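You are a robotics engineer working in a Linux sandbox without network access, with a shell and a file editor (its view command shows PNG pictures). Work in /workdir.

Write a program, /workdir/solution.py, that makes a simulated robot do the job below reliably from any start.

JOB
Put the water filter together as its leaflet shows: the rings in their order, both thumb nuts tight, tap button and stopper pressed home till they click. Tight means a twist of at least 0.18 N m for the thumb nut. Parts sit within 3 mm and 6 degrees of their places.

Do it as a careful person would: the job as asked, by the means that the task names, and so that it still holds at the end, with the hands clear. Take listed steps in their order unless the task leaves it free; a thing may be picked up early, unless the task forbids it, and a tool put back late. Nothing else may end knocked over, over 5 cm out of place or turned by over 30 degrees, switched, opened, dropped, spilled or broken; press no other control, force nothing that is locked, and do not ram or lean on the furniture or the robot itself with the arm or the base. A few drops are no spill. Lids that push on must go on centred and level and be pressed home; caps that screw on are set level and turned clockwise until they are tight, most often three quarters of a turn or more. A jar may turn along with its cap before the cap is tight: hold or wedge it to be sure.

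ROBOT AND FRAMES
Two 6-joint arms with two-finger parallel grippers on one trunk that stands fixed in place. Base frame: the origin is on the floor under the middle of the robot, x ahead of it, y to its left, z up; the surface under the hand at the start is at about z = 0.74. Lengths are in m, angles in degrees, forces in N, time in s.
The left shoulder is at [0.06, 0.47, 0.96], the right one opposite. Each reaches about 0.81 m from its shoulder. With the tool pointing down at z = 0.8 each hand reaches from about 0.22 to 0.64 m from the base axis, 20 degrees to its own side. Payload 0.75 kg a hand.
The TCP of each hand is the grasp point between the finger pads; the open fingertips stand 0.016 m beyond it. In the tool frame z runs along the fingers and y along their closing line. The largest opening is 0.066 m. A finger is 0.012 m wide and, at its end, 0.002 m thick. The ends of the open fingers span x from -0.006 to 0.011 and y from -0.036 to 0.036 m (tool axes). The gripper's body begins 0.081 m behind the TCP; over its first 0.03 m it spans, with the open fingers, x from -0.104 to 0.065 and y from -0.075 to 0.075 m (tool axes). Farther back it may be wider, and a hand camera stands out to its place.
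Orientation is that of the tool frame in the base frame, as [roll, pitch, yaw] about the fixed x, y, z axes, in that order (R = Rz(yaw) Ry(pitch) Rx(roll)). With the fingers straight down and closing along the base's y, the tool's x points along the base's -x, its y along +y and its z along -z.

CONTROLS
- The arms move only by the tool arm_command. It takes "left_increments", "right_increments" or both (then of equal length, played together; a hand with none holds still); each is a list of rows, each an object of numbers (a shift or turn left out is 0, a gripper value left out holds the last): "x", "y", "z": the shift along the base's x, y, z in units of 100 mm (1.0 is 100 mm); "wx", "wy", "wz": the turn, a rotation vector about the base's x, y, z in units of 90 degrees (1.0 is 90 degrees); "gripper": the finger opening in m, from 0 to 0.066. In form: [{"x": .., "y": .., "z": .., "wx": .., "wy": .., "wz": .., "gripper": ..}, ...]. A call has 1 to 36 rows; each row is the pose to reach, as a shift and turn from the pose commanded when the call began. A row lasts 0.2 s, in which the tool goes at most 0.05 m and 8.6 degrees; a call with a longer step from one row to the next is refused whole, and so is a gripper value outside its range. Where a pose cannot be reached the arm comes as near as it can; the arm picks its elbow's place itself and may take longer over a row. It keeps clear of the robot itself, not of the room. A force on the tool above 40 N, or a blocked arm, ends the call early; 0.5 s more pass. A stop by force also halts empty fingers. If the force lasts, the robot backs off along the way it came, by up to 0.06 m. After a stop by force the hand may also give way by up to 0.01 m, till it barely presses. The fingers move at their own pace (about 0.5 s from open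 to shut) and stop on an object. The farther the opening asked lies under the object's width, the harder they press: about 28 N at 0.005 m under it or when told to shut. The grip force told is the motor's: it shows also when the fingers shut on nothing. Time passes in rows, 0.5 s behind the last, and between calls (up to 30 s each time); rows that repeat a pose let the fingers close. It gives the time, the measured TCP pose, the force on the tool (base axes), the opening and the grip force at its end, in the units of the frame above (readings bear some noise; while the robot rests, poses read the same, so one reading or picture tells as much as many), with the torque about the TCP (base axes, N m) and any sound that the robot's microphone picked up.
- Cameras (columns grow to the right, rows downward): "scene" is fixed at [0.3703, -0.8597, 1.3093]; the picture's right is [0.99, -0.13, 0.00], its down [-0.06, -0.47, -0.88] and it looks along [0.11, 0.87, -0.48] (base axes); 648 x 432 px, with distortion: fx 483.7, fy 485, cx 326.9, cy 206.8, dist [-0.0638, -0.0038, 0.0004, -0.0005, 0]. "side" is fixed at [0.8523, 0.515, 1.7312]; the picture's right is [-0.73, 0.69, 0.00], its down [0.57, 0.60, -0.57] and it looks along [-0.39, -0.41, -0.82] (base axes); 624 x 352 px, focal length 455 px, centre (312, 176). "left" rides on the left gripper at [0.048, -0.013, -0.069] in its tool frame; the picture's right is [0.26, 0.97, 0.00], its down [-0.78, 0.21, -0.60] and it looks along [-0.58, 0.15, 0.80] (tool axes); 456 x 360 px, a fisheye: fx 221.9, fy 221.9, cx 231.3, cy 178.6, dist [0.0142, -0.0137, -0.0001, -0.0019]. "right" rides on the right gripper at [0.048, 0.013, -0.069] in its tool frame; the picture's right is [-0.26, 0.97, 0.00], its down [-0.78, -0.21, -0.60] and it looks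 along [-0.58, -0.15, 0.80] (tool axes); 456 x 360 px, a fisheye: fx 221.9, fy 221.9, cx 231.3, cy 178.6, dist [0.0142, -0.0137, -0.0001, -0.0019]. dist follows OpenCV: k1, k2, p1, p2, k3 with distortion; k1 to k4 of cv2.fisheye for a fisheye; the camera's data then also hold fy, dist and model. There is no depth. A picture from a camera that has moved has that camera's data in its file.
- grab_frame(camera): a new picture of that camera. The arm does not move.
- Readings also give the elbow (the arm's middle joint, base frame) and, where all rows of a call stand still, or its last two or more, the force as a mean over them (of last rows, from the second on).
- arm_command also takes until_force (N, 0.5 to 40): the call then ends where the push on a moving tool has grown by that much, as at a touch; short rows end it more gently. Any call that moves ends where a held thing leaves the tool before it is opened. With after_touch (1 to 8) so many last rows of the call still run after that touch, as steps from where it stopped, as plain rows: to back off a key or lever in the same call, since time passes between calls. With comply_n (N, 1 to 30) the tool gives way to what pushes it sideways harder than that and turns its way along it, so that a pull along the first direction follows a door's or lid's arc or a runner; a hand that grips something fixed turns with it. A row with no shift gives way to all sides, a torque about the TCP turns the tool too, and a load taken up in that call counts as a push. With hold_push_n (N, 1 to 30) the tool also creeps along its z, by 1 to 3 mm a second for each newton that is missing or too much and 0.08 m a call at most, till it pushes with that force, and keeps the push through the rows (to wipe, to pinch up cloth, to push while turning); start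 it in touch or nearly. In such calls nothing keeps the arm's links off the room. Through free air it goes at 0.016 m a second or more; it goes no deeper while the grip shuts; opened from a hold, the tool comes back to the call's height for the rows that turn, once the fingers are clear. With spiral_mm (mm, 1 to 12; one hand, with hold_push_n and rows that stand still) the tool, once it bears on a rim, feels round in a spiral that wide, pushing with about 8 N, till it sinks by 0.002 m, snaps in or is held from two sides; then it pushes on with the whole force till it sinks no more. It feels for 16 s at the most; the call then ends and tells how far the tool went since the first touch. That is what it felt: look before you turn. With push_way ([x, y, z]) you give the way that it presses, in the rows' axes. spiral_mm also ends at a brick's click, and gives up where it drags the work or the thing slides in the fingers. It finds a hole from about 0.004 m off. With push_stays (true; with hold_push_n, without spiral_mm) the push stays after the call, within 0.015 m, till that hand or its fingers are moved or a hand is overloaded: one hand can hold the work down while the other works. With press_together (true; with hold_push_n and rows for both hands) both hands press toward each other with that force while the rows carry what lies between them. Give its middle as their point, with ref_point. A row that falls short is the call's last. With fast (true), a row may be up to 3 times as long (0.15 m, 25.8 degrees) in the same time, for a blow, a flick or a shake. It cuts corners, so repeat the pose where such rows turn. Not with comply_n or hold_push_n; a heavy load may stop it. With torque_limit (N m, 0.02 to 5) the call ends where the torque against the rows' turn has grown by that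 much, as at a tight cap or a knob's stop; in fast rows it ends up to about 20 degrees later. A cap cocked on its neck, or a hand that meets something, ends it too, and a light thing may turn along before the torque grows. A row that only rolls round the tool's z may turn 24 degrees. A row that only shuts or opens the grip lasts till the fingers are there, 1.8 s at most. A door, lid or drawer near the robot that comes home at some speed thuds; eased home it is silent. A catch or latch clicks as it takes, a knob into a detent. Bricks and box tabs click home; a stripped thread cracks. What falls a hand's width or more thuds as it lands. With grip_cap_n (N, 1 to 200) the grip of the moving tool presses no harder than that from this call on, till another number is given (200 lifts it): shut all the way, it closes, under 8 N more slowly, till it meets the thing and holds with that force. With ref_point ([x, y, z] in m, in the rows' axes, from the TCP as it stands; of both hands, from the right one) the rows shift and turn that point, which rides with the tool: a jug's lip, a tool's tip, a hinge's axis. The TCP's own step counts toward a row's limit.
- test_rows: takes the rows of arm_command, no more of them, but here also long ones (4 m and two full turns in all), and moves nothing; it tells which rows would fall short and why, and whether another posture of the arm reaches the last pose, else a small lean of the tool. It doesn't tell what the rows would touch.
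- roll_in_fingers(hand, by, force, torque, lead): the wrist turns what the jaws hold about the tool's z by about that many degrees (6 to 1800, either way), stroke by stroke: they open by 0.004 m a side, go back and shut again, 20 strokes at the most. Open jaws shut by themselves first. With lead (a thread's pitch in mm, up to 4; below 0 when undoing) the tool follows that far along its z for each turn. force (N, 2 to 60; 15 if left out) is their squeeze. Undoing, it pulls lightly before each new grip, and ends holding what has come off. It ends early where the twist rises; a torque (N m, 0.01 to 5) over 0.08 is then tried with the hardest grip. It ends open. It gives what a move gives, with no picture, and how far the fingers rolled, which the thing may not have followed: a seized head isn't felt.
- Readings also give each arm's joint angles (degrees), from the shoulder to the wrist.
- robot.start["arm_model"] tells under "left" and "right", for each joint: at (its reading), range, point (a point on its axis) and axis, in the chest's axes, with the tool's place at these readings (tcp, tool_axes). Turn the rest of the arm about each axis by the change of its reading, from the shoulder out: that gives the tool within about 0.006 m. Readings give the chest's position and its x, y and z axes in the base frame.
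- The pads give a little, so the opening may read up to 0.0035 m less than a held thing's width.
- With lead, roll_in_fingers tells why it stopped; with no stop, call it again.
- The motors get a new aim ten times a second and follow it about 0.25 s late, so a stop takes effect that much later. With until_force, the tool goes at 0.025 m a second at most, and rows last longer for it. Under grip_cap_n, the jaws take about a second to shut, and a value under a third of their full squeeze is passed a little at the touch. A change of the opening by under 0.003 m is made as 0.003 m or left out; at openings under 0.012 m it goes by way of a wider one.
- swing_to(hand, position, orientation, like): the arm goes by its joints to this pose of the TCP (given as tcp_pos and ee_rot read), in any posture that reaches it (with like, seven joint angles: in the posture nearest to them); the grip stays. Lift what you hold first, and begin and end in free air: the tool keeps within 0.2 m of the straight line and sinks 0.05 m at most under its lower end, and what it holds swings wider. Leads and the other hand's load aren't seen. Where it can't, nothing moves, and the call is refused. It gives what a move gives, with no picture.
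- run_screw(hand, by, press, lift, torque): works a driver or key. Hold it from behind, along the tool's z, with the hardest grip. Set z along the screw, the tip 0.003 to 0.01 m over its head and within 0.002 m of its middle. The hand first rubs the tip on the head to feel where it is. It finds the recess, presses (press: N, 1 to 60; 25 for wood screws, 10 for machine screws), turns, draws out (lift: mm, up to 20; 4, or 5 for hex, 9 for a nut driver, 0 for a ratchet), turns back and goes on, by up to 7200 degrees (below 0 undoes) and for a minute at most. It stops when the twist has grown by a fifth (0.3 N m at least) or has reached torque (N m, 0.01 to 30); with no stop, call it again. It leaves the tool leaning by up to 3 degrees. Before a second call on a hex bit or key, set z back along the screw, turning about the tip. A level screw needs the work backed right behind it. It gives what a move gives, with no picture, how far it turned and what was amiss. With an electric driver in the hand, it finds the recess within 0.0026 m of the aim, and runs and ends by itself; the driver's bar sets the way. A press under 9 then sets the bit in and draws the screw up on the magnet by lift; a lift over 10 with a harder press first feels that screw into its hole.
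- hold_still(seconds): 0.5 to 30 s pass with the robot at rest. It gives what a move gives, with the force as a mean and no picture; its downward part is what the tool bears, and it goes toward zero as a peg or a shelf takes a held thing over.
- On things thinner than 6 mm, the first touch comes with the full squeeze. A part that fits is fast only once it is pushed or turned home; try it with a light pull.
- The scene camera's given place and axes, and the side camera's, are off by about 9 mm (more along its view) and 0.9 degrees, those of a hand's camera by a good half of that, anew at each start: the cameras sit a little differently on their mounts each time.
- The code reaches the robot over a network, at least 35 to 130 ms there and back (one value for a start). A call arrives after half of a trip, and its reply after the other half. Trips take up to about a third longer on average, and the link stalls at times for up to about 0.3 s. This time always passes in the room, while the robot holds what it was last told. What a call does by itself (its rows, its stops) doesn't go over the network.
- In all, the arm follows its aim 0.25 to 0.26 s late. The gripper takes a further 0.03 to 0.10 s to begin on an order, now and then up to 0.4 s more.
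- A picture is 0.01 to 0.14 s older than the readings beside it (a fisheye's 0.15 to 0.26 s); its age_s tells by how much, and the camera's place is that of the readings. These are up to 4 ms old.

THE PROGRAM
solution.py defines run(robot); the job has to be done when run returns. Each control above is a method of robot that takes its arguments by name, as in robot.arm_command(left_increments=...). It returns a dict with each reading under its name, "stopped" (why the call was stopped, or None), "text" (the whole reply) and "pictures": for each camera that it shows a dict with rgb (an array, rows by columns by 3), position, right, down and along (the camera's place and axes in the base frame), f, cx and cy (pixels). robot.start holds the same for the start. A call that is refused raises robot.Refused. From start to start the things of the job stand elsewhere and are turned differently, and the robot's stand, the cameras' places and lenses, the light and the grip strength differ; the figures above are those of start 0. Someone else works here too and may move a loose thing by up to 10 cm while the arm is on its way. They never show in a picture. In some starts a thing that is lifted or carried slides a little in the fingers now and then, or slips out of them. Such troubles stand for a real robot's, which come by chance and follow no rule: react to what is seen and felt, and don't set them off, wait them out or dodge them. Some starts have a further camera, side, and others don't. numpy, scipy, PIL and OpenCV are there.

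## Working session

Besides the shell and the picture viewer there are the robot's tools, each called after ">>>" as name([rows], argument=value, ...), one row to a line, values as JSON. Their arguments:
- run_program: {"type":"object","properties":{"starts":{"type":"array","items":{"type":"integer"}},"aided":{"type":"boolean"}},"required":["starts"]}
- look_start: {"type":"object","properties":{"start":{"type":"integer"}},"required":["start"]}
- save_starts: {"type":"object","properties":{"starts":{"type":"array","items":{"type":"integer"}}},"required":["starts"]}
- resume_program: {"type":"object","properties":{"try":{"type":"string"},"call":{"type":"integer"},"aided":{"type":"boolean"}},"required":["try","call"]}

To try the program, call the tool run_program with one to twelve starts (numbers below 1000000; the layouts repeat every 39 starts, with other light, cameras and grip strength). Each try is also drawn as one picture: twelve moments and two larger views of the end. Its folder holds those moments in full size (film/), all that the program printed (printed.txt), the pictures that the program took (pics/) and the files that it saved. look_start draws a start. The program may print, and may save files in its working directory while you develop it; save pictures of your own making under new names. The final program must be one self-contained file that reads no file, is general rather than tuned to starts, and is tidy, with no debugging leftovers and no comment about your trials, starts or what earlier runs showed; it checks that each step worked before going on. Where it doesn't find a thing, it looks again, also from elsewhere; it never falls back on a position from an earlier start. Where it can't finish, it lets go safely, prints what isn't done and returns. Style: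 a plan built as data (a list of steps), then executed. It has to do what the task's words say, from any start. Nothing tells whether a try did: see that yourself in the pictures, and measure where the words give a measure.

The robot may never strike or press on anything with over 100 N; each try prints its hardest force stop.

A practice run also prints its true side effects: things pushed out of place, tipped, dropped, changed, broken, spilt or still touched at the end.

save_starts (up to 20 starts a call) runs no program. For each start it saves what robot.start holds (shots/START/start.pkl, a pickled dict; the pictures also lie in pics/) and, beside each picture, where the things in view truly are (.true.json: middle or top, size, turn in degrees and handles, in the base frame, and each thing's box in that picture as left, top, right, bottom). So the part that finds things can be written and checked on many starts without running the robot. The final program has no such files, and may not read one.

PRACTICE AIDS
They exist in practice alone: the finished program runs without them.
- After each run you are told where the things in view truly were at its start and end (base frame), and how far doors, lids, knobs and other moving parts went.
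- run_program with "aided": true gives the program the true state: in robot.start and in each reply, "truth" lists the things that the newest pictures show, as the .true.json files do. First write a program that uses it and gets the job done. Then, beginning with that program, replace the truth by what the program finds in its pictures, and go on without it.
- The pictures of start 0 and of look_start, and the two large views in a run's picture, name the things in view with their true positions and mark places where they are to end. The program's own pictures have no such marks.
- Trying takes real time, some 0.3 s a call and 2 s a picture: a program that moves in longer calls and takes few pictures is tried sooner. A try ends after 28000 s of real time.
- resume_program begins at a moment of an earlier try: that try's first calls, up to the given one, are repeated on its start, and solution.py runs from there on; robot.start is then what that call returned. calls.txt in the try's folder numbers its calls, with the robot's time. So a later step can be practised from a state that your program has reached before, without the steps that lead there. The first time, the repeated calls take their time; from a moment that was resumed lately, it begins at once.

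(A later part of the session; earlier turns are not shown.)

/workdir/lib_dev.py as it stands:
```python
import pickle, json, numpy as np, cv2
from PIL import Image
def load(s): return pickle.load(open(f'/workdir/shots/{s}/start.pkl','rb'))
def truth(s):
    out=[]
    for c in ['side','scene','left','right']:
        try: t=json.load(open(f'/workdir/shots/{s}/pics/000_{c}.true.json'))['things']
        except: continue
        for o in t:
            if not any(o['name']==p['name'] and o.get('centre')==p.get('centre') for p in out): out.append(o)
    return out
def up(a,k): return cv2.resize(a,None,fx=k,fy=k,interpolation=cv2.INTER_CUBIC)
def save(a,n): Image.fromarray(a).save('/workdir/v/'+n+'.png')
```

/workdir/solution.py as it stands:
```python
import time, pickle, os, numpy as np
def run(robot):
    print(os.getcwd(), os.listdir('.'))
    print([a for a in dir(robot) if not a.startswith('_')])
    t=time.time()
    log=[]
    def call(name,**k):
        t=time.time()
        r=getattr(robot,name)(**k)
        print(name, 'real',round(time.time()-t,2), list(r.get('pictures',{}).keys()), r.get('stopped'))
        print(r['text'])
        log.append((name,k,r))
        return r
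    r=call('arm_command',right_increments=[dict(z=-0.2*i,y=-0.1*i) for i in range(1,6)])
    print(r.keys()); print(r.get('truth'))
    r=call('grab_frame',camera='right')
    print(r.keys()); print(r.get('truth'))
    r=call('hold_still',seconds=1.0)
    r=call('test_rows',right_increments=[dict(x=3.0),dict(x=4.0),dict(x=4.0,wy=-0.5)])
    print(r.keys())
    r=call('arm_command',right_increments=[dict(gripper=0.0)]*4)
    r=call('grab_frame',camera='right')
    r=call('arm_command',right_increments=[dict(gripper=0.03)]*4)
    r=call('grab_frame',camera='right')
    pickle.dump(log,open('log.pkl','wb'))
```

```bash
mkdir -p /workdir/exp; cd /workdir; cat > exp/base.py <<'E'
import time, pickle, os, math, numpy as np, cv2
from scipy.spatial.transform import Rotation as Rot
def rv(v): return Rot.from_rotvec(v).as_matrix()
def logr(R): return Rot.from_matrix(R).as_rotvec()
def eul(e): return Rot.from_euler('xyz',e,degrees=True).as_matrix()
def toeul(R): return Rot.from_matrix(R).as_euler('xyz',degrees=True)
def Rz(a): return rv([0,0,a])
def Ry(a): return rv([0,a,0])
def Rx(a): return rv([a,0,0])
SH={'left':np.array([0.06,0.47,0.96]),'right':np.array([0.06,-0.47,0.96])}
DOWN=np.diag([-1.,1,-1])
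rad=math.radians
def tool(az,tilt=0,roll=0):
    "tool pointing down, leaning by tilt towards azimuth az, rolled about own z"
    return Rz(rad(az))@Ry(-rad(tilt))@DOWN@Rz(rad(roll))
def radial(h,p): return math.degrees(math.atan2(p[1]-SH[h][1],p[0]-SH[h][0]))
class Bot:
    def __init__(s,robot):
        s.r=robot; s.log=[]; s.last=robot.start; s.n=0
        s.cmd={h:s.pose(h) for h in SH}
        s.log.append(('start',{},s.strip(robot.start)))
    def strip(s,r):
        r=dict(r)
        return r
    def call(s,name,**k):
        r=getattr(s.r,name)(**k); s.n+=1
        s.log.append((name,k,s.strip(r)))
        if 'left_tcp_pos' in r: s.last=r
        return r
    def pose(s,h): return np.array(s.last[h+'_tcp_pos']),eul(s.last[h+'_ee_rot'])
    def rel(s,h,d=(0,0,0),w=(0,0,0),grip=None,step=0.03,astep=7,hold=0,**k):
        d=np.array(d,float);w=np.array(w,float)
        n=max(1,int(np.ceil(np.linalg.norm(d)/step)),int(np.ceil(math.degrees(np.linalg.norm(w))/astep)))
        assert n+hold<=36,n
        rows=[]
        for i in list(range(1,n+1))+[n]*hold:
            a=d*i/n*10;b=w*i/n/(np.pi/2)
            row=dict(x=a[0],y=a[1],z=a[2],wx=b[0],wy=b[1],wz=b[2])
            row={k_:float(v) for k_,v in row.items()}
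            if grip is not None: row['gripper']=grip
            rows.append(row)
        r=s.call('arm_command',**{h+'_increments':rows},**k)
        p,R=s.cmd[h]; s.cmd[h]=(p+d,rv(w)@R)
        if r['stopped']: s.cmd[h]=s.pose(h); s.say('stopped',r['stopped'])
        return r
    def go(s,h,p,R,**k):
        p0,R0=s.cmd[h]
        return s.rel(h,np.array(p)-p0,logr(R@R0.T),**k)
    def grab(s,c): return s.call('grab_frame',camera=c)
    def say(s,*a): open('out.txt','a').write(' '.join(str(np.round(x,4)) if isinstance(x,(np.ndarray,float)) else str(x) for x in a)+'\n')
    def done(s): pickle.dump(s.log,open('log.pkl','wb'))
E
cat > exp/e1.py <<'E'
def run(robot):
    b=Bot(robot)
    def shot(h,p,tilt=0,roll=0,daz=0,**k):
        b.go(h,p,tool(radial(h,p)+daz,tilt,roll),hold=2,**k); b.call('hold_still',seconds=0.5); b.grab(h)
        b.say(b.n,h,np.array(p),b.pose(h)[0]-p,np.degrees(logr(b.pose(h)[1]@b.cmd[h][1].T)),b.last[h+'_force'],b.last[h+'_joint angles'])
    try:
        b.go('right',[0.3,-0.35,1.0],tool(25))
        h='left'
        shot(h,[0.36,0.2,1.02])
        shot(h,[0.40,0.15,1.02])
        shot(h,[0.437,0.136,1.0])
        shot(h,[0.437,0.136,1.0],tilt=30)
        shot(h,[0.39,0.18,1.0],tilt=30)
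        shot(h,[0.33,0.14,1.0],tilt=0)
        shot(h,[0.33,0.11,0.91],tilt=0)
        shot(h,[0.31,0.13,0.87],tilt=10)
        shot(h,[0.31,0.2,0.9])
        shot(h,[0.33,0.3,0.83])
        shot(h,[0.345,0.305,0.80])
        shot(h,[0.235,0.287,0.82])
        shot(h,[0.262,0.379,0.81])
        shot(h,[0.403,0.515,0.81])
        shot(h,[0.403,0.515,0.785])
        shot(h,[0.403,0.515,0.92])
        shot(h,[0.47,0.428,0.92])
        shot(h,[0.3,0.35,1.0])
        h='right'
        shot(h,[0.3,-0.2,0.95])
        shot(h,[0.301,-0.109,0.86])
        shot(h,[0.40,-0.09,0.88])
        shot(h,[0.42,-0.08,0.83])
        shot(h,[0.443,-0.186,0.86])
        shot(h,[0.55,-0.2,0.95],tilt=20,daz=-30)
        shot(h,[0.62,-0.15,0.93],tilt=35,daz=-30)
        shot(h,[0.62,-0.25,0.93],tilt=35,daz=-30)
        b.grab('scene');b.grab('side')
    finally: b.done()
E
cat exp/base.py exp/e1.py > solution.py
```

```text
(no output)
```

>>> run_program(starts=[0], aided=true)

```text
start 0: the program ran to its end; ended at 83 s after 81 calls; force stops 0; side effects: none; picture: runs/004_start0/film.png
truly, at the start (base frame, m): filter base middle [0.417, 0.096, 0.861], turned -93.0 degrees; rubber seat middle [0.262, 0.379, 0.756], turned 15.0 degrees; mineral ring middle [0.235, 0.287, 0.759], turned 17.0 degrees; upper tank middle [0.547, 0.428, 0.804], turned -121.0 degrees; carbon ring middle [0.443, 0.241, 0.761], turned -71.0 degrees; ceramic candle middle [0.234, 0.073, 0.783], turned 157.0 degrees; rubber seat middle [0.271, -0.223, 0.756], turned -120.0 degrees; mineral ring middle [0.453, -0.323, 0.761], turned -106.0 degrees; carbon ring middle [0.224, -0.136, 0.761], turned 73.0 degrees; sand ring middle [0.356, 0.396, 0.761], turned 104.0 degrees; sand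 ring middle [0.366, -0.04, 0.761], turned -144.0 degrees; ceramic candle middle [0.301, -0.109, 0.783], turned -176.0 degrees; tank lid middle [0.443, -0.186, 0.769], turned -93.0 degrees; thumb nut middle [0.403, 0.515, 0.76], turned -81.0 degrees; thumb nut middle [0.284, -0.334, 0.76], turned -125.0 degrees; filler stopper middle [0.435, -0.058, 0.764], turned -111.0 degrees
truly, at the end (base frame, m): filter base middle [0.417, 0.096, 0.861], turned -93.0 degrees; rubber seat middle [0.262, 0.379, 0.756], turned 15.0 degrees; mineral ring middle [0.235, 0.287, 0.759], turned 17.0 degrees; upper tank middle [0.547, 0.428, 0.804], turned -121.0 degrees; carbon ring middle [0.443, 0.241, 0.761], turned -71.0 degrees; ceramic candle middle [0.234, 0.073, 0.783], turned 157.0 degrees; rubber seat middle [0.271, -0.223, 0.756], turned -120.0 degrees; mineral ring middle [0.453, -0.323, 0.761], turned -106.0 degrees; carbon ring middle [0.224, -0.136, 0.761], turned 73.0 degrees; sand ring middle [0.356, 0.396, 0.761], turned 104.0 degrees; sand ring middle [0.366, -0.04, 0.761], turned -144.0 degrees; ceramic candle middle [0.301, -0.109, 0.783], turned -176.0 degrees; tank lid middle [0.443, -0.186, 0.769], turned -93.0 degrees; thumb nut middle [0.403, 0.515, 0.76], turned -81.0 degrees; thumb nut middle [0.284, -0.334, 0.76], turned -125.0 degrees; filler stopper middle [0.435, -0.058, 0.764], turned -111.0 degrees
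```

```bash
cd /workdir; cat runs/004_start0/out.txt; cat >> lib_dev.py <<'E'
import glob, os
def montage(files,name,cols=4,k=1,crop=None):
    ims=[]
    for f in files:
        a=np.array(Image.open(f).convert('RGB'))
        if crop: a=a[crop[1]:crop[3],crop[0]:crop[2]]
        a=up(a,k) if k!=1 else a.copy()
        cv2.putText(a,os.path.basename(f)[:-4],(5,18),0,0.6,(255,0,255),2); ims.append(a)
    tile(ims,name,cols)
def tile(ims,name,cols=4):
    H=max(a.shape[0] for a in ims);W=max(a.shape[1] for a in ims)
    ims=[np.pad(a,((0,H-a.shape[0]),(0,W-a.shape[1]),(0,0))) for a in ims]
    while len(ims)%cols: ims.append(ims[0]*0)
    save(np.vstack([np.hstack(ims[i:i+cols]) for i in range(0,len(ims),cols)]),name)
E
python3 -c "
from lib_dev import *
f=sorted(glob.glob('runs/004_start0/pics/*.png'))[4:]
montage(f[:12],'a'); montage(f[12:26],'b')
"; ls runs/004_start0/pics | head -20
```

```text
4 left [0.36 0.2  1.02] [-0.0014 -0.0008  0.0027] [-0.795   0.313  -0.1149] [0.3, -1.9, 4.5] [41.8, 8.5, 0.0, 86.3, 0.8, 84.9, -0.4]
7 left [0.4  0.15 1.02] [ 0.0003  0.0037 -0.002 ] [-0.1006  0.9164  0.268 ] [-9.6, 10.6, -5.5] [42.6, 21.9, 0.0, 67.9, 0.7, 90.9, -0.4]
10 left [0.437 0.136 1.   ] [-0.0034  0.0007 -0.0029] [-0.3491  1.1127 -0.1557] [-12.3, 10.2, -4.7] [41.3, 30.3, 0.0, 58.2, 0.9, 92.1, -0.4]
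13 left [0.437 0.136 1.   ] [-0.0015  0.     -0.0096] [ 0.2712  1.3609 -0.1537] [8.9, -8.6, 0.9] [41.3, 11.2, 0.0, 93.7, 1.1, 46.4, -0.8]
16 left [0.39 0.18 1.  ] [-0.0035 -0.0005 -0.0044] [ 0.0742  1.1353 -0.6859] [7.1, -7.6, 0.9] [41.2, -1.0, 0.0, 108.7, 1.5, 43.4, -1.5]
19 left [0.33 0.14 1.  ] [-0.0017  0.0045 -0.0007] [-0.0449  0.999   0.3148] [-7.1, 9.1, -4.1] [50.1, 13.2, 0.0, 84.3, 0.8, 83.1, -0.4]
22 left [0.33 0.11 0.91] [0.0022 0.0044 0.0035] [-0.7229  0.4554  0.728 ] [0.6, -1.3, 4.0] [52.2, 21.5, 0.0, 88.8, 0.8, 69.4, -0.5]
25 left [0.31 0.13 0.87] [ 0.0004  0.0086 -0.0046] [0.2539 1.1696 0.2404] [7.2, -7.8, -3.5] [52.5, 15.4, 0.0, 109.3, 1.2, 46.3, -1.6]
28 left [0.31 0.2  0.9 ] [-0.0021 -0.0013  0.0006] [-0.2411  1.0009 -0.3935] [6.1, -7.3, -1.9] [47.1, 9.4, 0.0, 109.8, 1.0, 61.5, -1.0]
31 left [0.33 0.3  0.83] [-0.0017 -0.0001  0.005 ] [-0.9123 -0.1331 -0.2079] [0.8, -2.2, 4.4] [31.9, 8.7, 0.0, 126.5, 1.1, 44.3, -1.3]
34 left [0.345 0.305 0.8  ] [-0.0054  0.0007  0.0003] [-0.5266  0.8847 -0.2275] [-6.8, 3.3, 2.7] [29.9, 15.5, 0.0, 125.5, 1.3, 39.5, -1.5]
37 left [0.235 0.287 0.82 ] [0.0014 0.003  0.0019] [-0.4088  0.8561  0.4825] [5.7, -4.9, -3.0] [44.9, 1.8, 0.0, 140.2, 1.5, 38.4, -2.2]
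40 left [0.262 0.379 0.81 ] [-0.002  -0.0006  0.0027] [-0.7284  0.3308 -0.3487] [5.9, -5.3, -4.8] [23.9, -1.3, 0.0, 147.4, 1.4, 34.0, -1.9]
43 left [0.403 0.515 0.81 ] [-0.0048 -0.0029  0.0018] [-1.0173  0.0715 -0.3725] [-8.5, -1.7, 0.6] [-7.7, 15.7, 0.0, 121.7, 1.5, 42.8, -1.7]
46 left [0.403 0.515 0.785] [-0.0005 -0.0022  0.0037] [-0.9531 -0.4261 -0.1769] [1.0, -0.9, 3.7] [-7.7, 19.6, 0.0, 121.7, 1.7, 38.5, -1.7]
49 left [0.403 0.515 0.92 ] [-0.007  -0.0034 -0.0067] [-1.2719  1.2458 -0.0608] [0.7, 0.8, -5.9] [-7.7, 3.8, 0.0, 114.5, 1.3, 63.1, -1.0]
52 left [0.47  0.428 0.92 ] [-0.0045  0.0017 -0.0006] [-0.8461  0.5865  0.3528] [-10.5, 1.6, -0.2] [5.2, 14.5, 0.0, 98.3, 1.0, 67.7, -0.7]
55 left [0.3  0.35 1.  ] [0.0022 0.0014 0.0008] [-0.7174  0.5791  0.3666] [6.9, -1.8, 1.6] [25.4, -15.5, 0.0, 117.9, 1.0, 77.8, -1.1]
58 right [ 0.3  -0.2   0.95] [-0.0018 -0.0034  0.0016] [ 0.2309  1.0033 -0.7704] [-5.4, -5.0, -2.0] [47.7, 3.5, 0.0, 106.9, 1.0, 70.2, -0.3]
61 right [ 0.301 -0.109  0.86 ] [ 0.0003 -0.0031  0.0026] [ 0.2019  1.1913 -0.6781] [-4.5, -8.4, 0.6] [55.5, 23.3, 0.0, 96.7, 1.2, 60.6, -0.8]
64 right [ 0.4  -0.09  0.88] [-0.004  -0.0028  0.0002] [0.2165 1.1459 0.3149] [-8.7, -9.1, -0.4] [47.9, 35.2, 0.0, 72.4, 1.0, 73.1, -0.9]
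67 right [ 0.42 -0.08  0.83] [-0.0065 -0.0025  0.0015] [0.3808 1.0075 0.4059] [-9.0, -8.5, 1.3] [47.3, 42.6, 0.0, 68.8, 1.0, 69.1, -0.9]
70 right [ 0.443 -0.186  0.86 ] [-0.0051 -0.0003 -0.0063] [0.1654 1.6194 0.231 ] [10.3, 8.5, -3.5] [36.4, 31.4, 0.0, 84.5, 1.2, 65.3, -0.9]
73 right [ 0.55 -0.2   0.95] [-0.0042  0.0015 -0.0017] [0.2925 0.6959 0.7452] [-9.8, -6.1, -1.8] [32.9, 30.7, 0.0, 69.1, -11.3, 64.2, 36.7]
76 right [ 0.62 -0.15  0.93] [-0.0025 -0.0031 -0.0044] [-0.1643  0.9001  0.3417] [-13.8, -10.1, -1.7] [35.4, 43.7, 0.0, 54.9, -23.5, 55.0, 44.3]
79 right [ 0.62 -0.25  0.93] [-0.0028  0.0012 -0.0133] [-0.3078  1.3567  0.6137] [13.9, 7.3, -1.4] [28.0, 34.9, 0.0, 72.4, -26.4, 47.8, 49.3]
000_left.json
000_left.png
000_right.json
000_right.png
000_scene.json
000_scene.png
000_side.json
000_side.png
005_left.json
005_left.png
008_left.json
008_left.png
012_left.json
012_left.png
015_left.json
015_left.png
019_left.json
019_left.png
022_left.json
022_left.png
```

View /workdir/v/a.png

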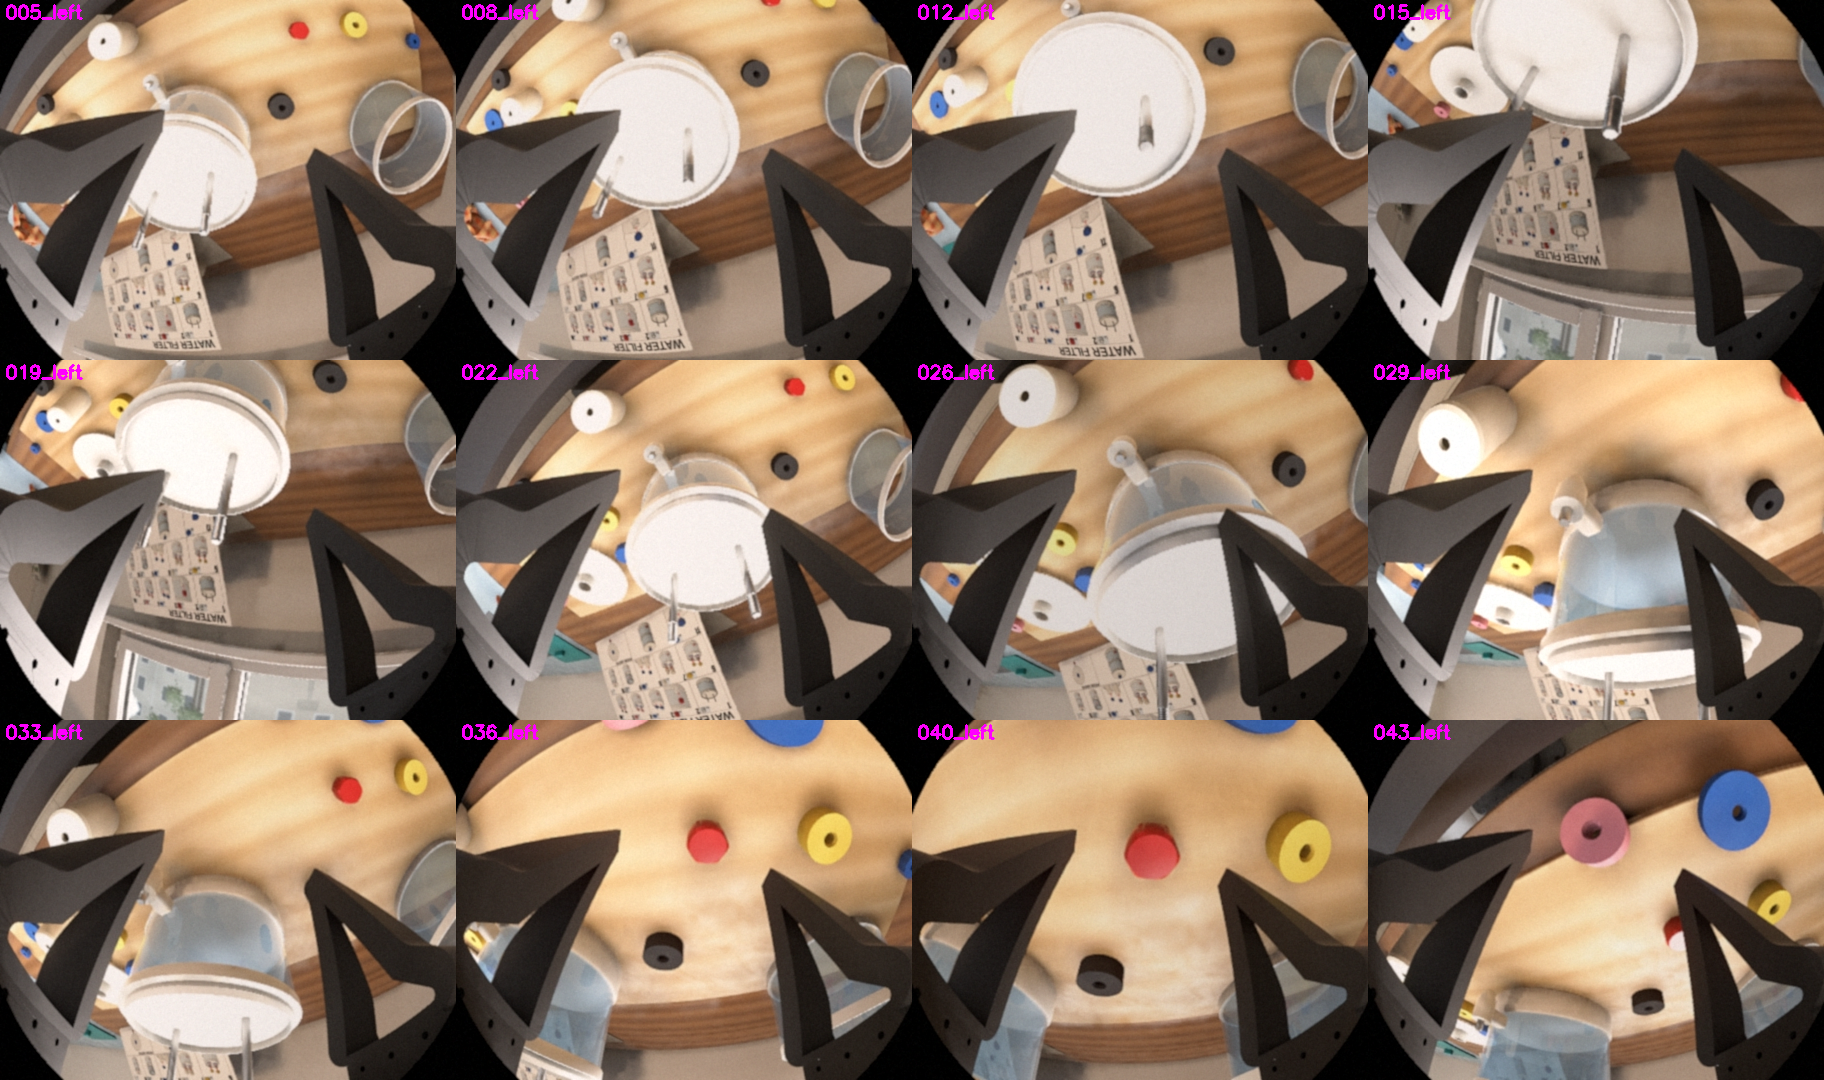

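View /workdir/v/b.png

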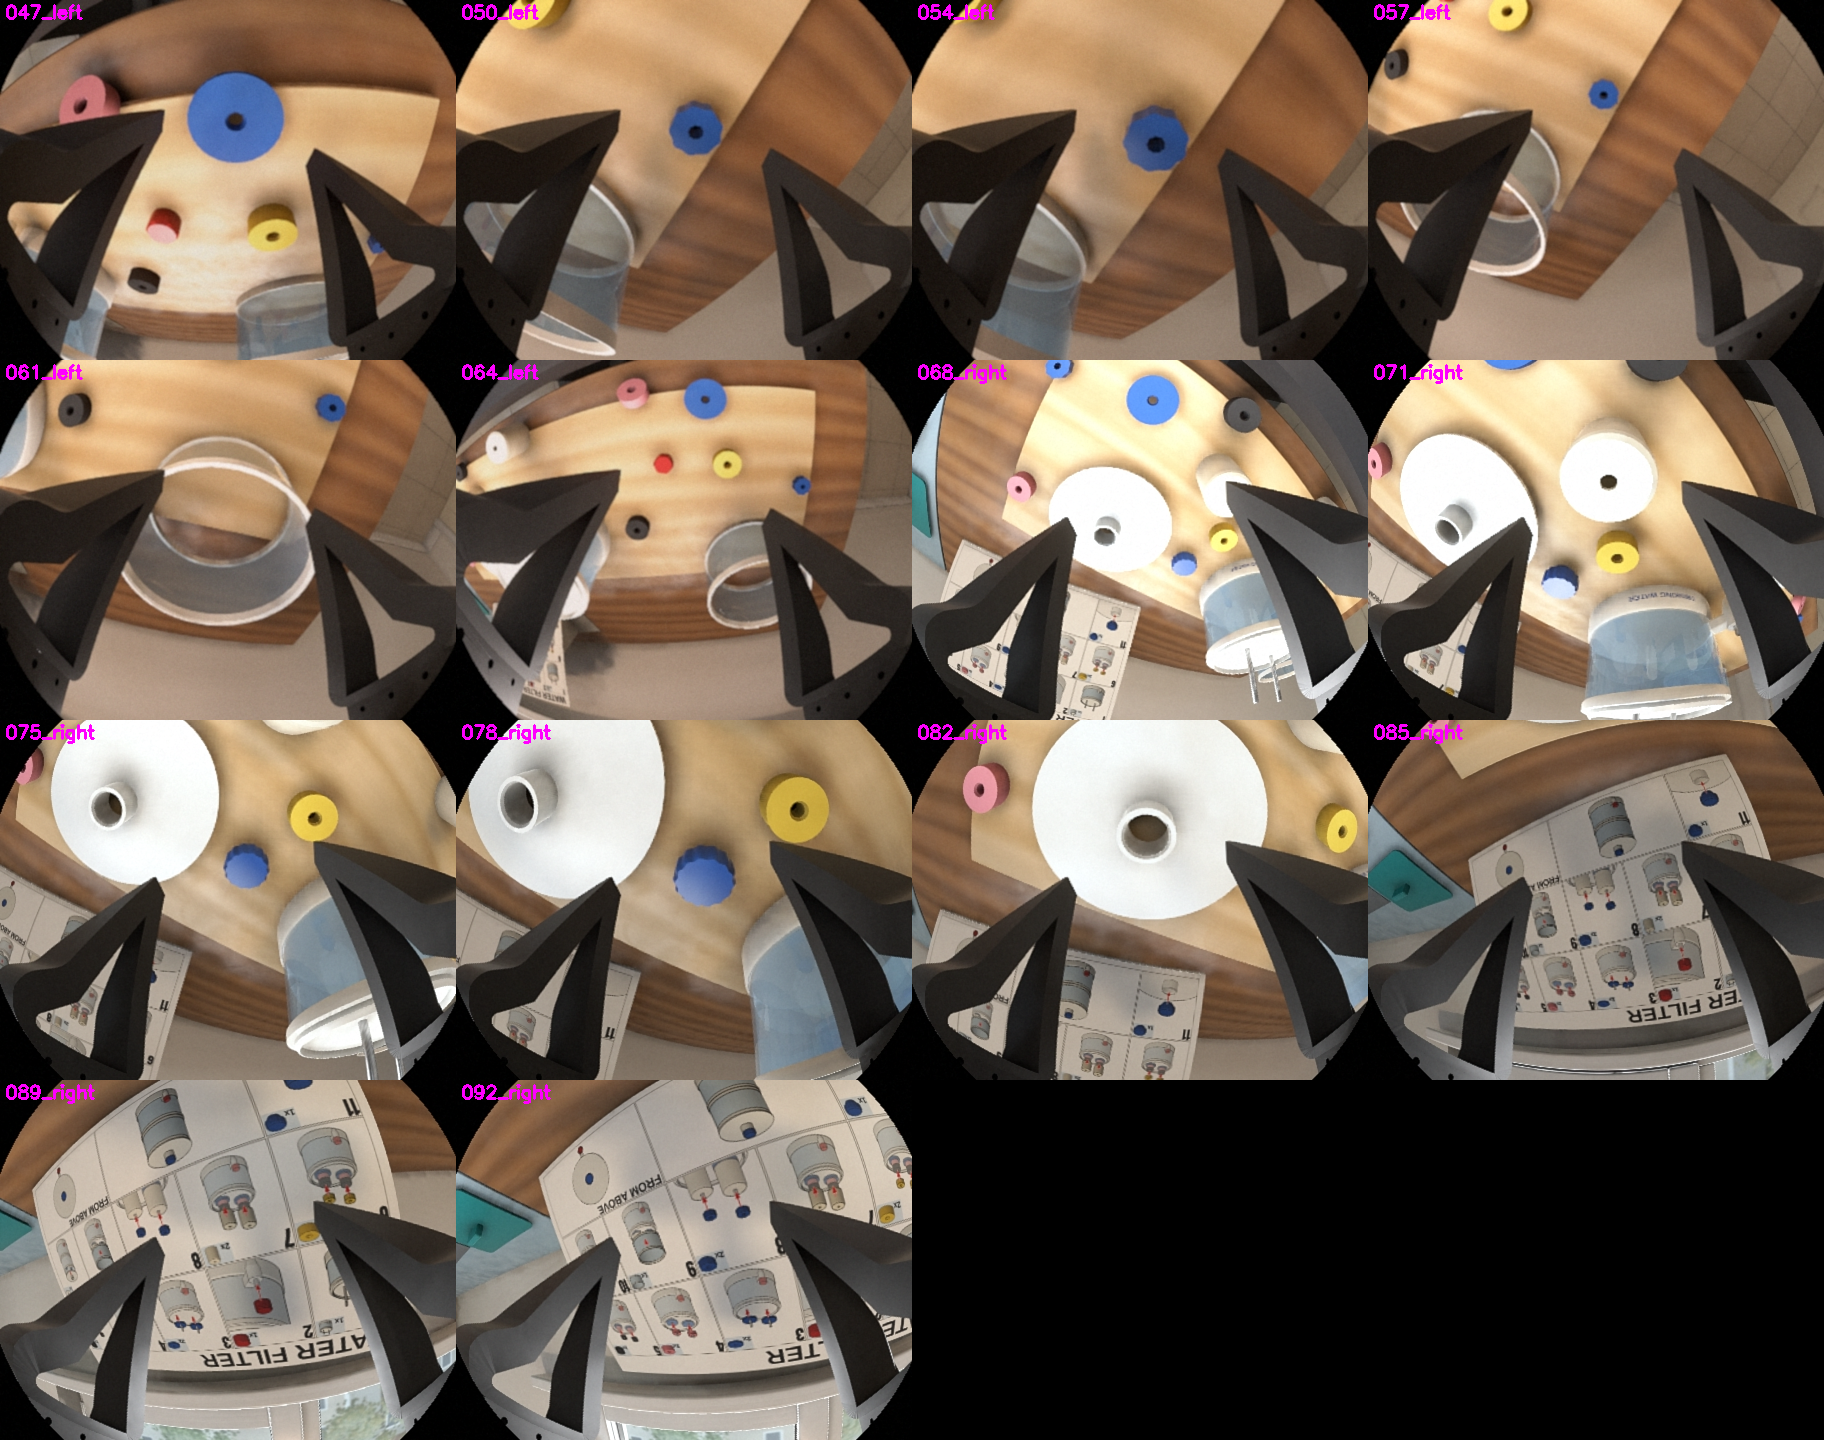

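```bash
cd /workdir; python3 -c "
from lib_dev import *
def c(n,x0,y0,w,k,flip=False):
    a=np.array(Image.open(glob.glob(f'runs/004_start0/pics/{n:03d}_*.png')[0]))[y0:y0+w,x0:x0+w]
    return cv2.resize(a[::-1,::-1] if flip else a,(480,480),interpolation=cv2.INTER_CUBIC)
tile([c(26,170,60,100,0),c(29,165,100,100,0),c(15,190,30,130,0),c(12,170,80,130,0),c(54,195,95,100,0),c(40,190,80,100,0),c(78,200,100,100,0),c(82,185,60,100,0),c(89,160,160,160,0,1),c(92,150,10,180,0,1),c(89,220,0,180,0,1),c(29,170,240,120,0)],'a')
"
```

```text
(no output)
```

View /workdir/v/a.png

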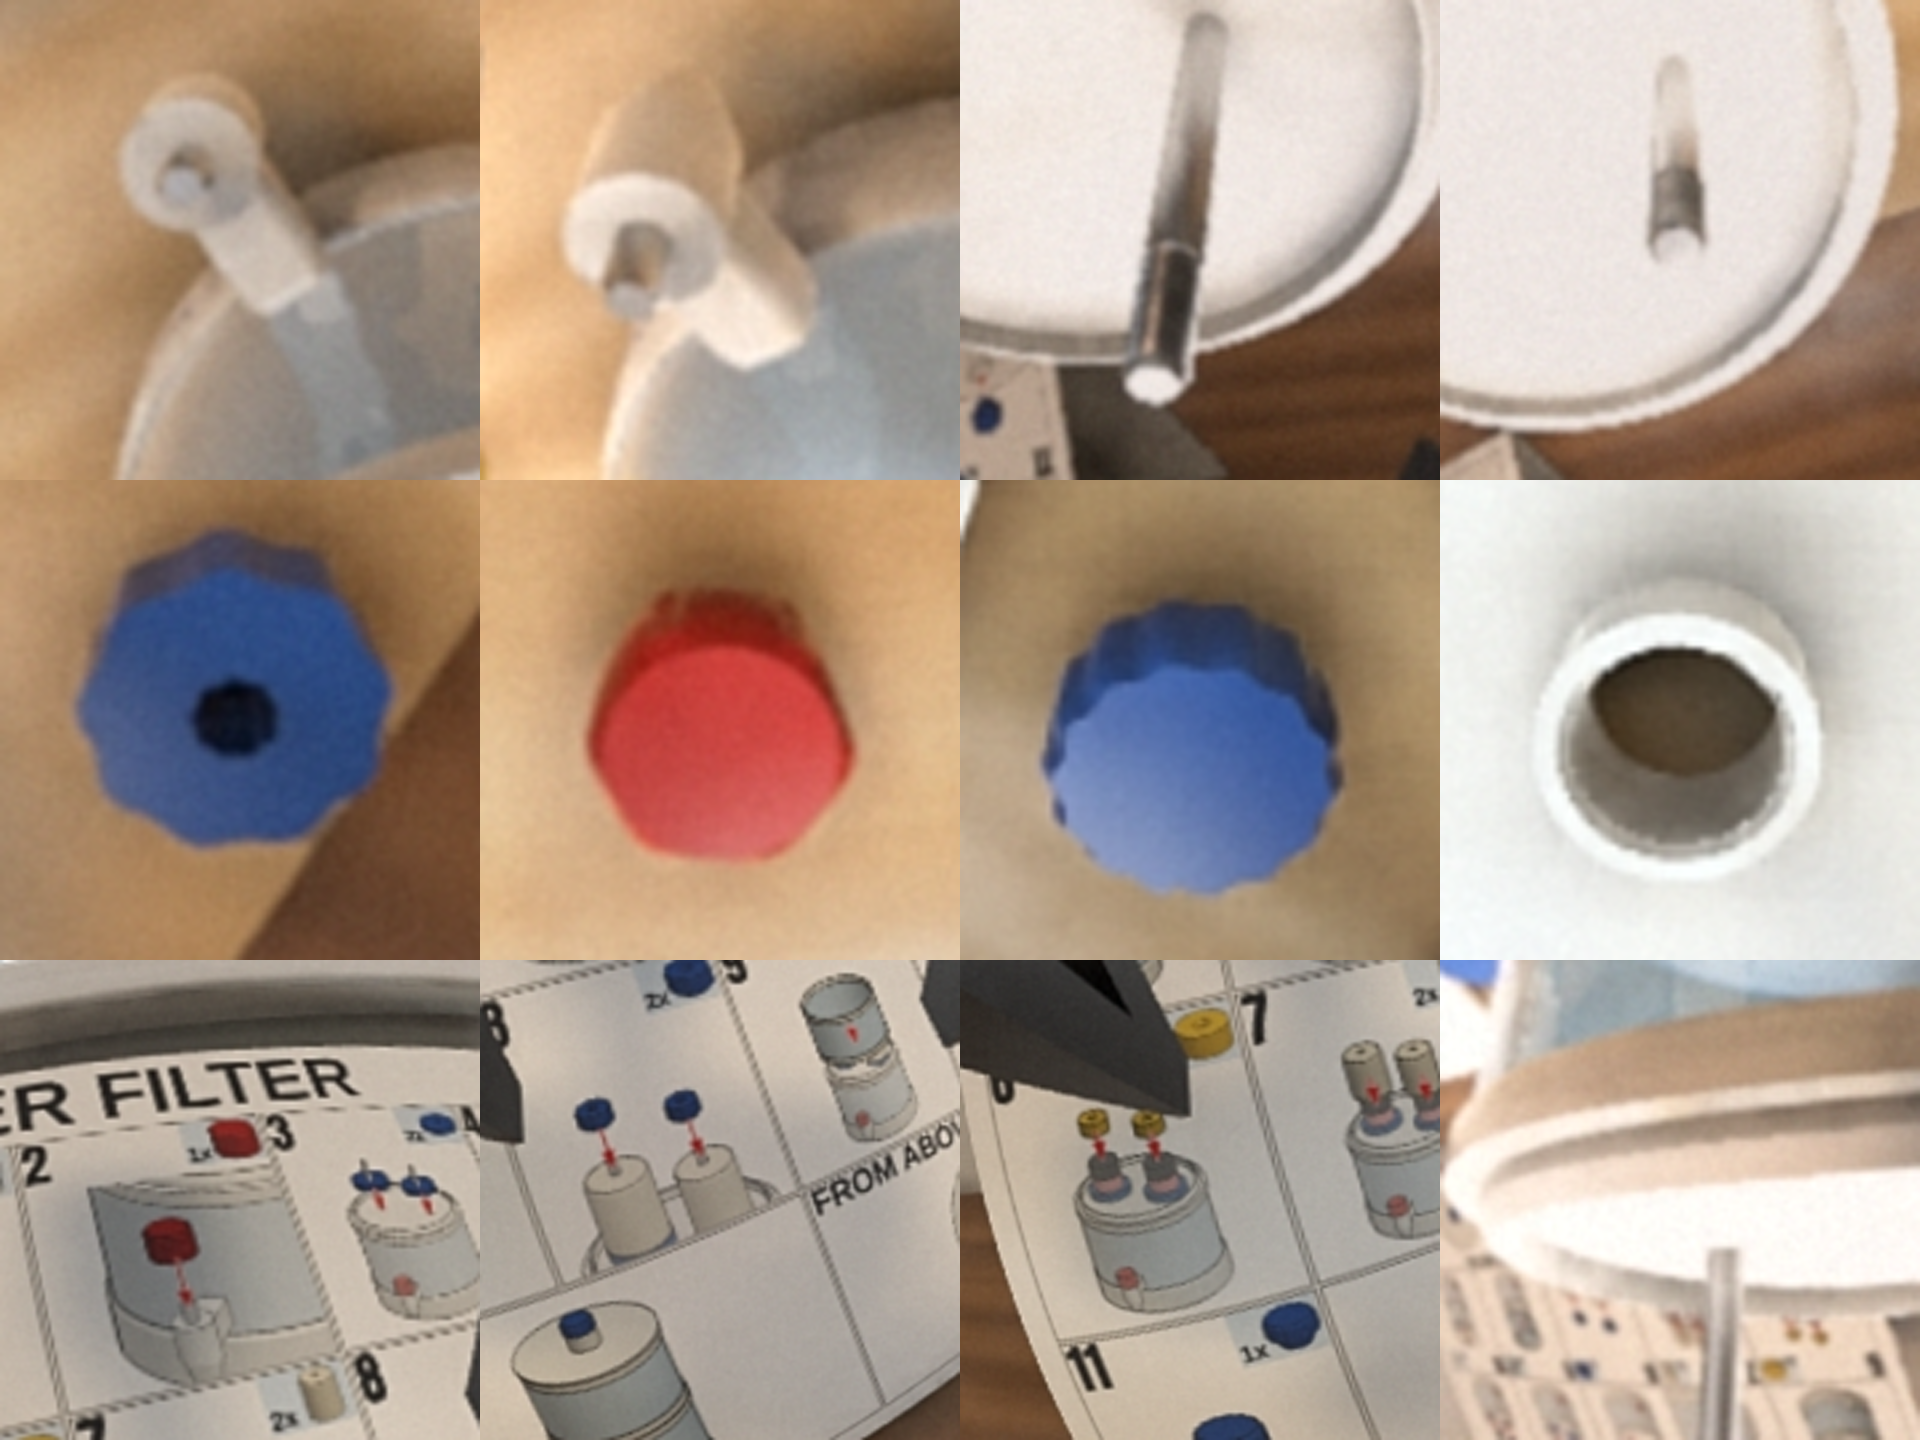

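```bash
cd /workdir
cat > cal1.py <<'E'
from lib_dev import *
from scipy.spatial.transform import Rotation as Rot
from scipy.optimize import least_squares
np.set_printoptions(precision=2,suppress=True,linewidth=200)
def eul(e): return Rot.from_euler('xyz',e,degrees=True).as_matrix()
def proj(pic,Pc):
    r=np.hypot(Pc[:,0],Pc[:,1]); th=np.arctan2(r,Pc[:,2]); k=pic['dist']
    d=th*(1+k[0]*th**2+k[1]*th**4+k[2]*th**6+k[3]*th**8)/r
    return np.c_[pic['cx']+pic['f']*d*Pc[:,0],pic['cy']+pic['fy']*d*Pc[:,1]]
log=pickle.load(open('runs/004_start0/log.pkl','rb'))
for name,k,r in log[:12]:
    if name=='grab_frame': print(r.keys(), r['truth'][:2]); break
last=log[0][2]
a=np.linspace(0,2*np.pi,48)
for name,k,r in log:
    if 'left_tcp_pos' in r: last=r
    if name=='grab_frame' and k['camera'] in('left','right'):
        h=k['camera']; pic=r['pictures'][h]
        R=np.c_[pic['right'],pic['down'],pic['along']]; p=pic['position']
        Rt=eul(last[h+'_ee_rot']); pt=np.array(last[h+'_tcp_pos'])
        obs=[]
        for o in r['truth']:
            if 'box' in o and o['name']!='filter base' and o['tilt']==0:
                c=o['centre'];s=o['size'];zs=o['foot_top_z']
                if o['name']=='tank lid': continue
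                P=np.vstack([np.c_[c[0]+s[0]/2*np.cos(a),c[1]+s[0]/2*np.sin(a),a*0+z] for z in zs])
                obs.append((P,np.array(o['box'])))
        def res(x):
            R2=Rot.from_rotvec(x[3:]).as_matrix()@R; out=[]
            for P,b in obs:
                u=proj(pic,(P-p-x[:3])@R2); e=np.r_[u.min(0),u.max(0)]-b
                e[(b<=0)|(b>=[455,359,455,359])]=0
                out.append(e)
            return np.r_[np.concatenate(out),x[:3]/0.03,x[3:]/0.2]
        if len(obs)<4: continue
        s=least_squares(res,np.zeros(6),loss='soft_l1')
        x=s.x; dR=Rot.from_rotvec(x[3:]).as_matrix()
        print(h,len(obs),'dcam',x[:3]*1000,'dtcp',(p+x[:3]+dR@(pt-p)-pt)*1000,'rot',np.degrees(x[3:]),'rot tool',np.degrees(Rt.T@x[3:]),'med',np.median(abs(s.fun)).round(2))
E
python3 cal1.py
```

```text
dict_keys(['stopped', 'text', 'taken', 'truth', 'pictures']) [{'name': 'filter base', 'centre': [0.417, 0.096, 0.861], 'size': [0.176, 0.215, 0.219], 'yaw': -93.0, 'tilt': 0, 'foot_top_z': [0.752, 0.971]}, {'name': 'rubber seat', 'centre': [0.262, 0.379, 0.756], 'size': [0.056, 0.056, 0.009], 'yaw': 15.0, 'tilt': 0, 'foot_top_z': [0.752, 0.761]}]
```

```bash
cd /workdir; python3 -c "
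from lib_dev import *
log=pickle.load(open('runs/004_start0/log.pkl','rb'))
print(log[0][2]['truth'][:3]); r=log[4][2]; print(r['truth'][:6], {k:v for k,v in r['pictures']['left'].items() if k!='rgb'}); print(len(log[4][2]['truth']),[len(l[2].get('truth',[])) for l in log]); print(set(o['name'] for l in log for o in l[2].get('truth',[])))
"
```

```text
[{'name': 'filter base', 'centre': [0.417, 0.096, 0.861], 'size': [0.176, 0.215, 0.219], 'yaw': -93.0, 'tilt': 0, 'foot_top_z': [0.752, 0.971]}, {'name': 'rubber seat', 'centre': [0.262, 0.379, 0.756], 'size': [0.056, 0.056, 0.009], 'yaw': 15.0, 'tilt': 0, 'foot_top_z': [0.752, 0.761]}, {'name': 'mineral ring', 'centre': [0.235, 0.287, 0.759], 'size': [0.04, 0.04, 0.018], 'yaw': 17.0, 'tilt': 37, 'foot_top_z': [0.737, 0.781]}]
[{'name': 'filter base', 'centre': [0.417, 0.096, 0.861], 'size': [0.176, 0.215, 0.219], 'yaw': -93.0, 'tilt': 0, 'foot_top_z': [0.752, 0.971]}, {'name': 'rubber seat', 'centre': [0.262, 0.379, 0.756], 'size': [0.056, 0.056, 0.009], 'yaw': 15.0, 'tilt': 0, 'foot_top_z': [0.752, 0.761]}, {'name': 'mineral ring', 'centre': [0.235, 0.287, 0.759], 'size': [0.04, 0.04, 0.018], 'yaw': 17.0, 'tilt': 37, 'foot_top_z': [0.737, 0.781]}, {'name': 'upper tank', 'centre': [0.547, 0.428, 0.804], 'size': [0.172, 0.172, 0.105], 'yaw': -121.0, 'tilt': 0, 'foot_top_z': [0.752, 0.857]}, {'name': 'carbon ring', 'centre': [0.443, 0.241, 0.761], 'size': [0.04, 0.04, 0.018], 'yaw': -71.0, 'tilt': 0, 'foot_top_z': [0.752, 0.77]}, {'name': 'ceramic candle', 'centre': [0.234, 0.073, 0.783], 'size': [0.054, 0.054, 0.062], 'yaw': 157.0, 'tilt': 0, 'foot_top_z': [0.752, 0.814]}] {'position': array([0.3157, 0.2229, 1.0926]), 'right': array([ 0.4594,  0.8882, -0.0116]), 'down': array([ 0.7158, -0.3624,  0.5969]), 'along': array([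 0.526 , -0.2825, -0.8022]), 'f': 221.9, 'cx': 231.3, 'cy': 178.6, 'fy': 221.9, 'dist': array([ 0.0142, -0.0137, -0.0001, -0.0019]), 'model': 'fisheye', 'age_s': 0.19}
16 [16, 16, 16, 16, 16, 16, 16, 16, 16, 16, 16, 16, 16, 16, 16, 16, 16, 16, 16, 16, 16, 16, 16, 16, 16, 16, 16, 16, 16, 16, 16, 16, 16, 16, 16, 16, 16, 16, 16, 16, 16, 16, 16, 16, 16, 16, 16, 16, 16, 16, 16, 16, 16, 16, 16, 16, 16, 16, 16, 16, 16, 16, 16, 16, 16, 16, 16, 16, 16, 16, 16, 16, 16, 16, 16, 16, 16, 16, 16, 16, 16, 16]
{'tank lid', 'upper tank', 'rubber seat', 'thumb nut', 'mineral ring', 'ceramic candle', 'carbon ring', 'filter base', 'filler stopper', 'sand ring'}
```

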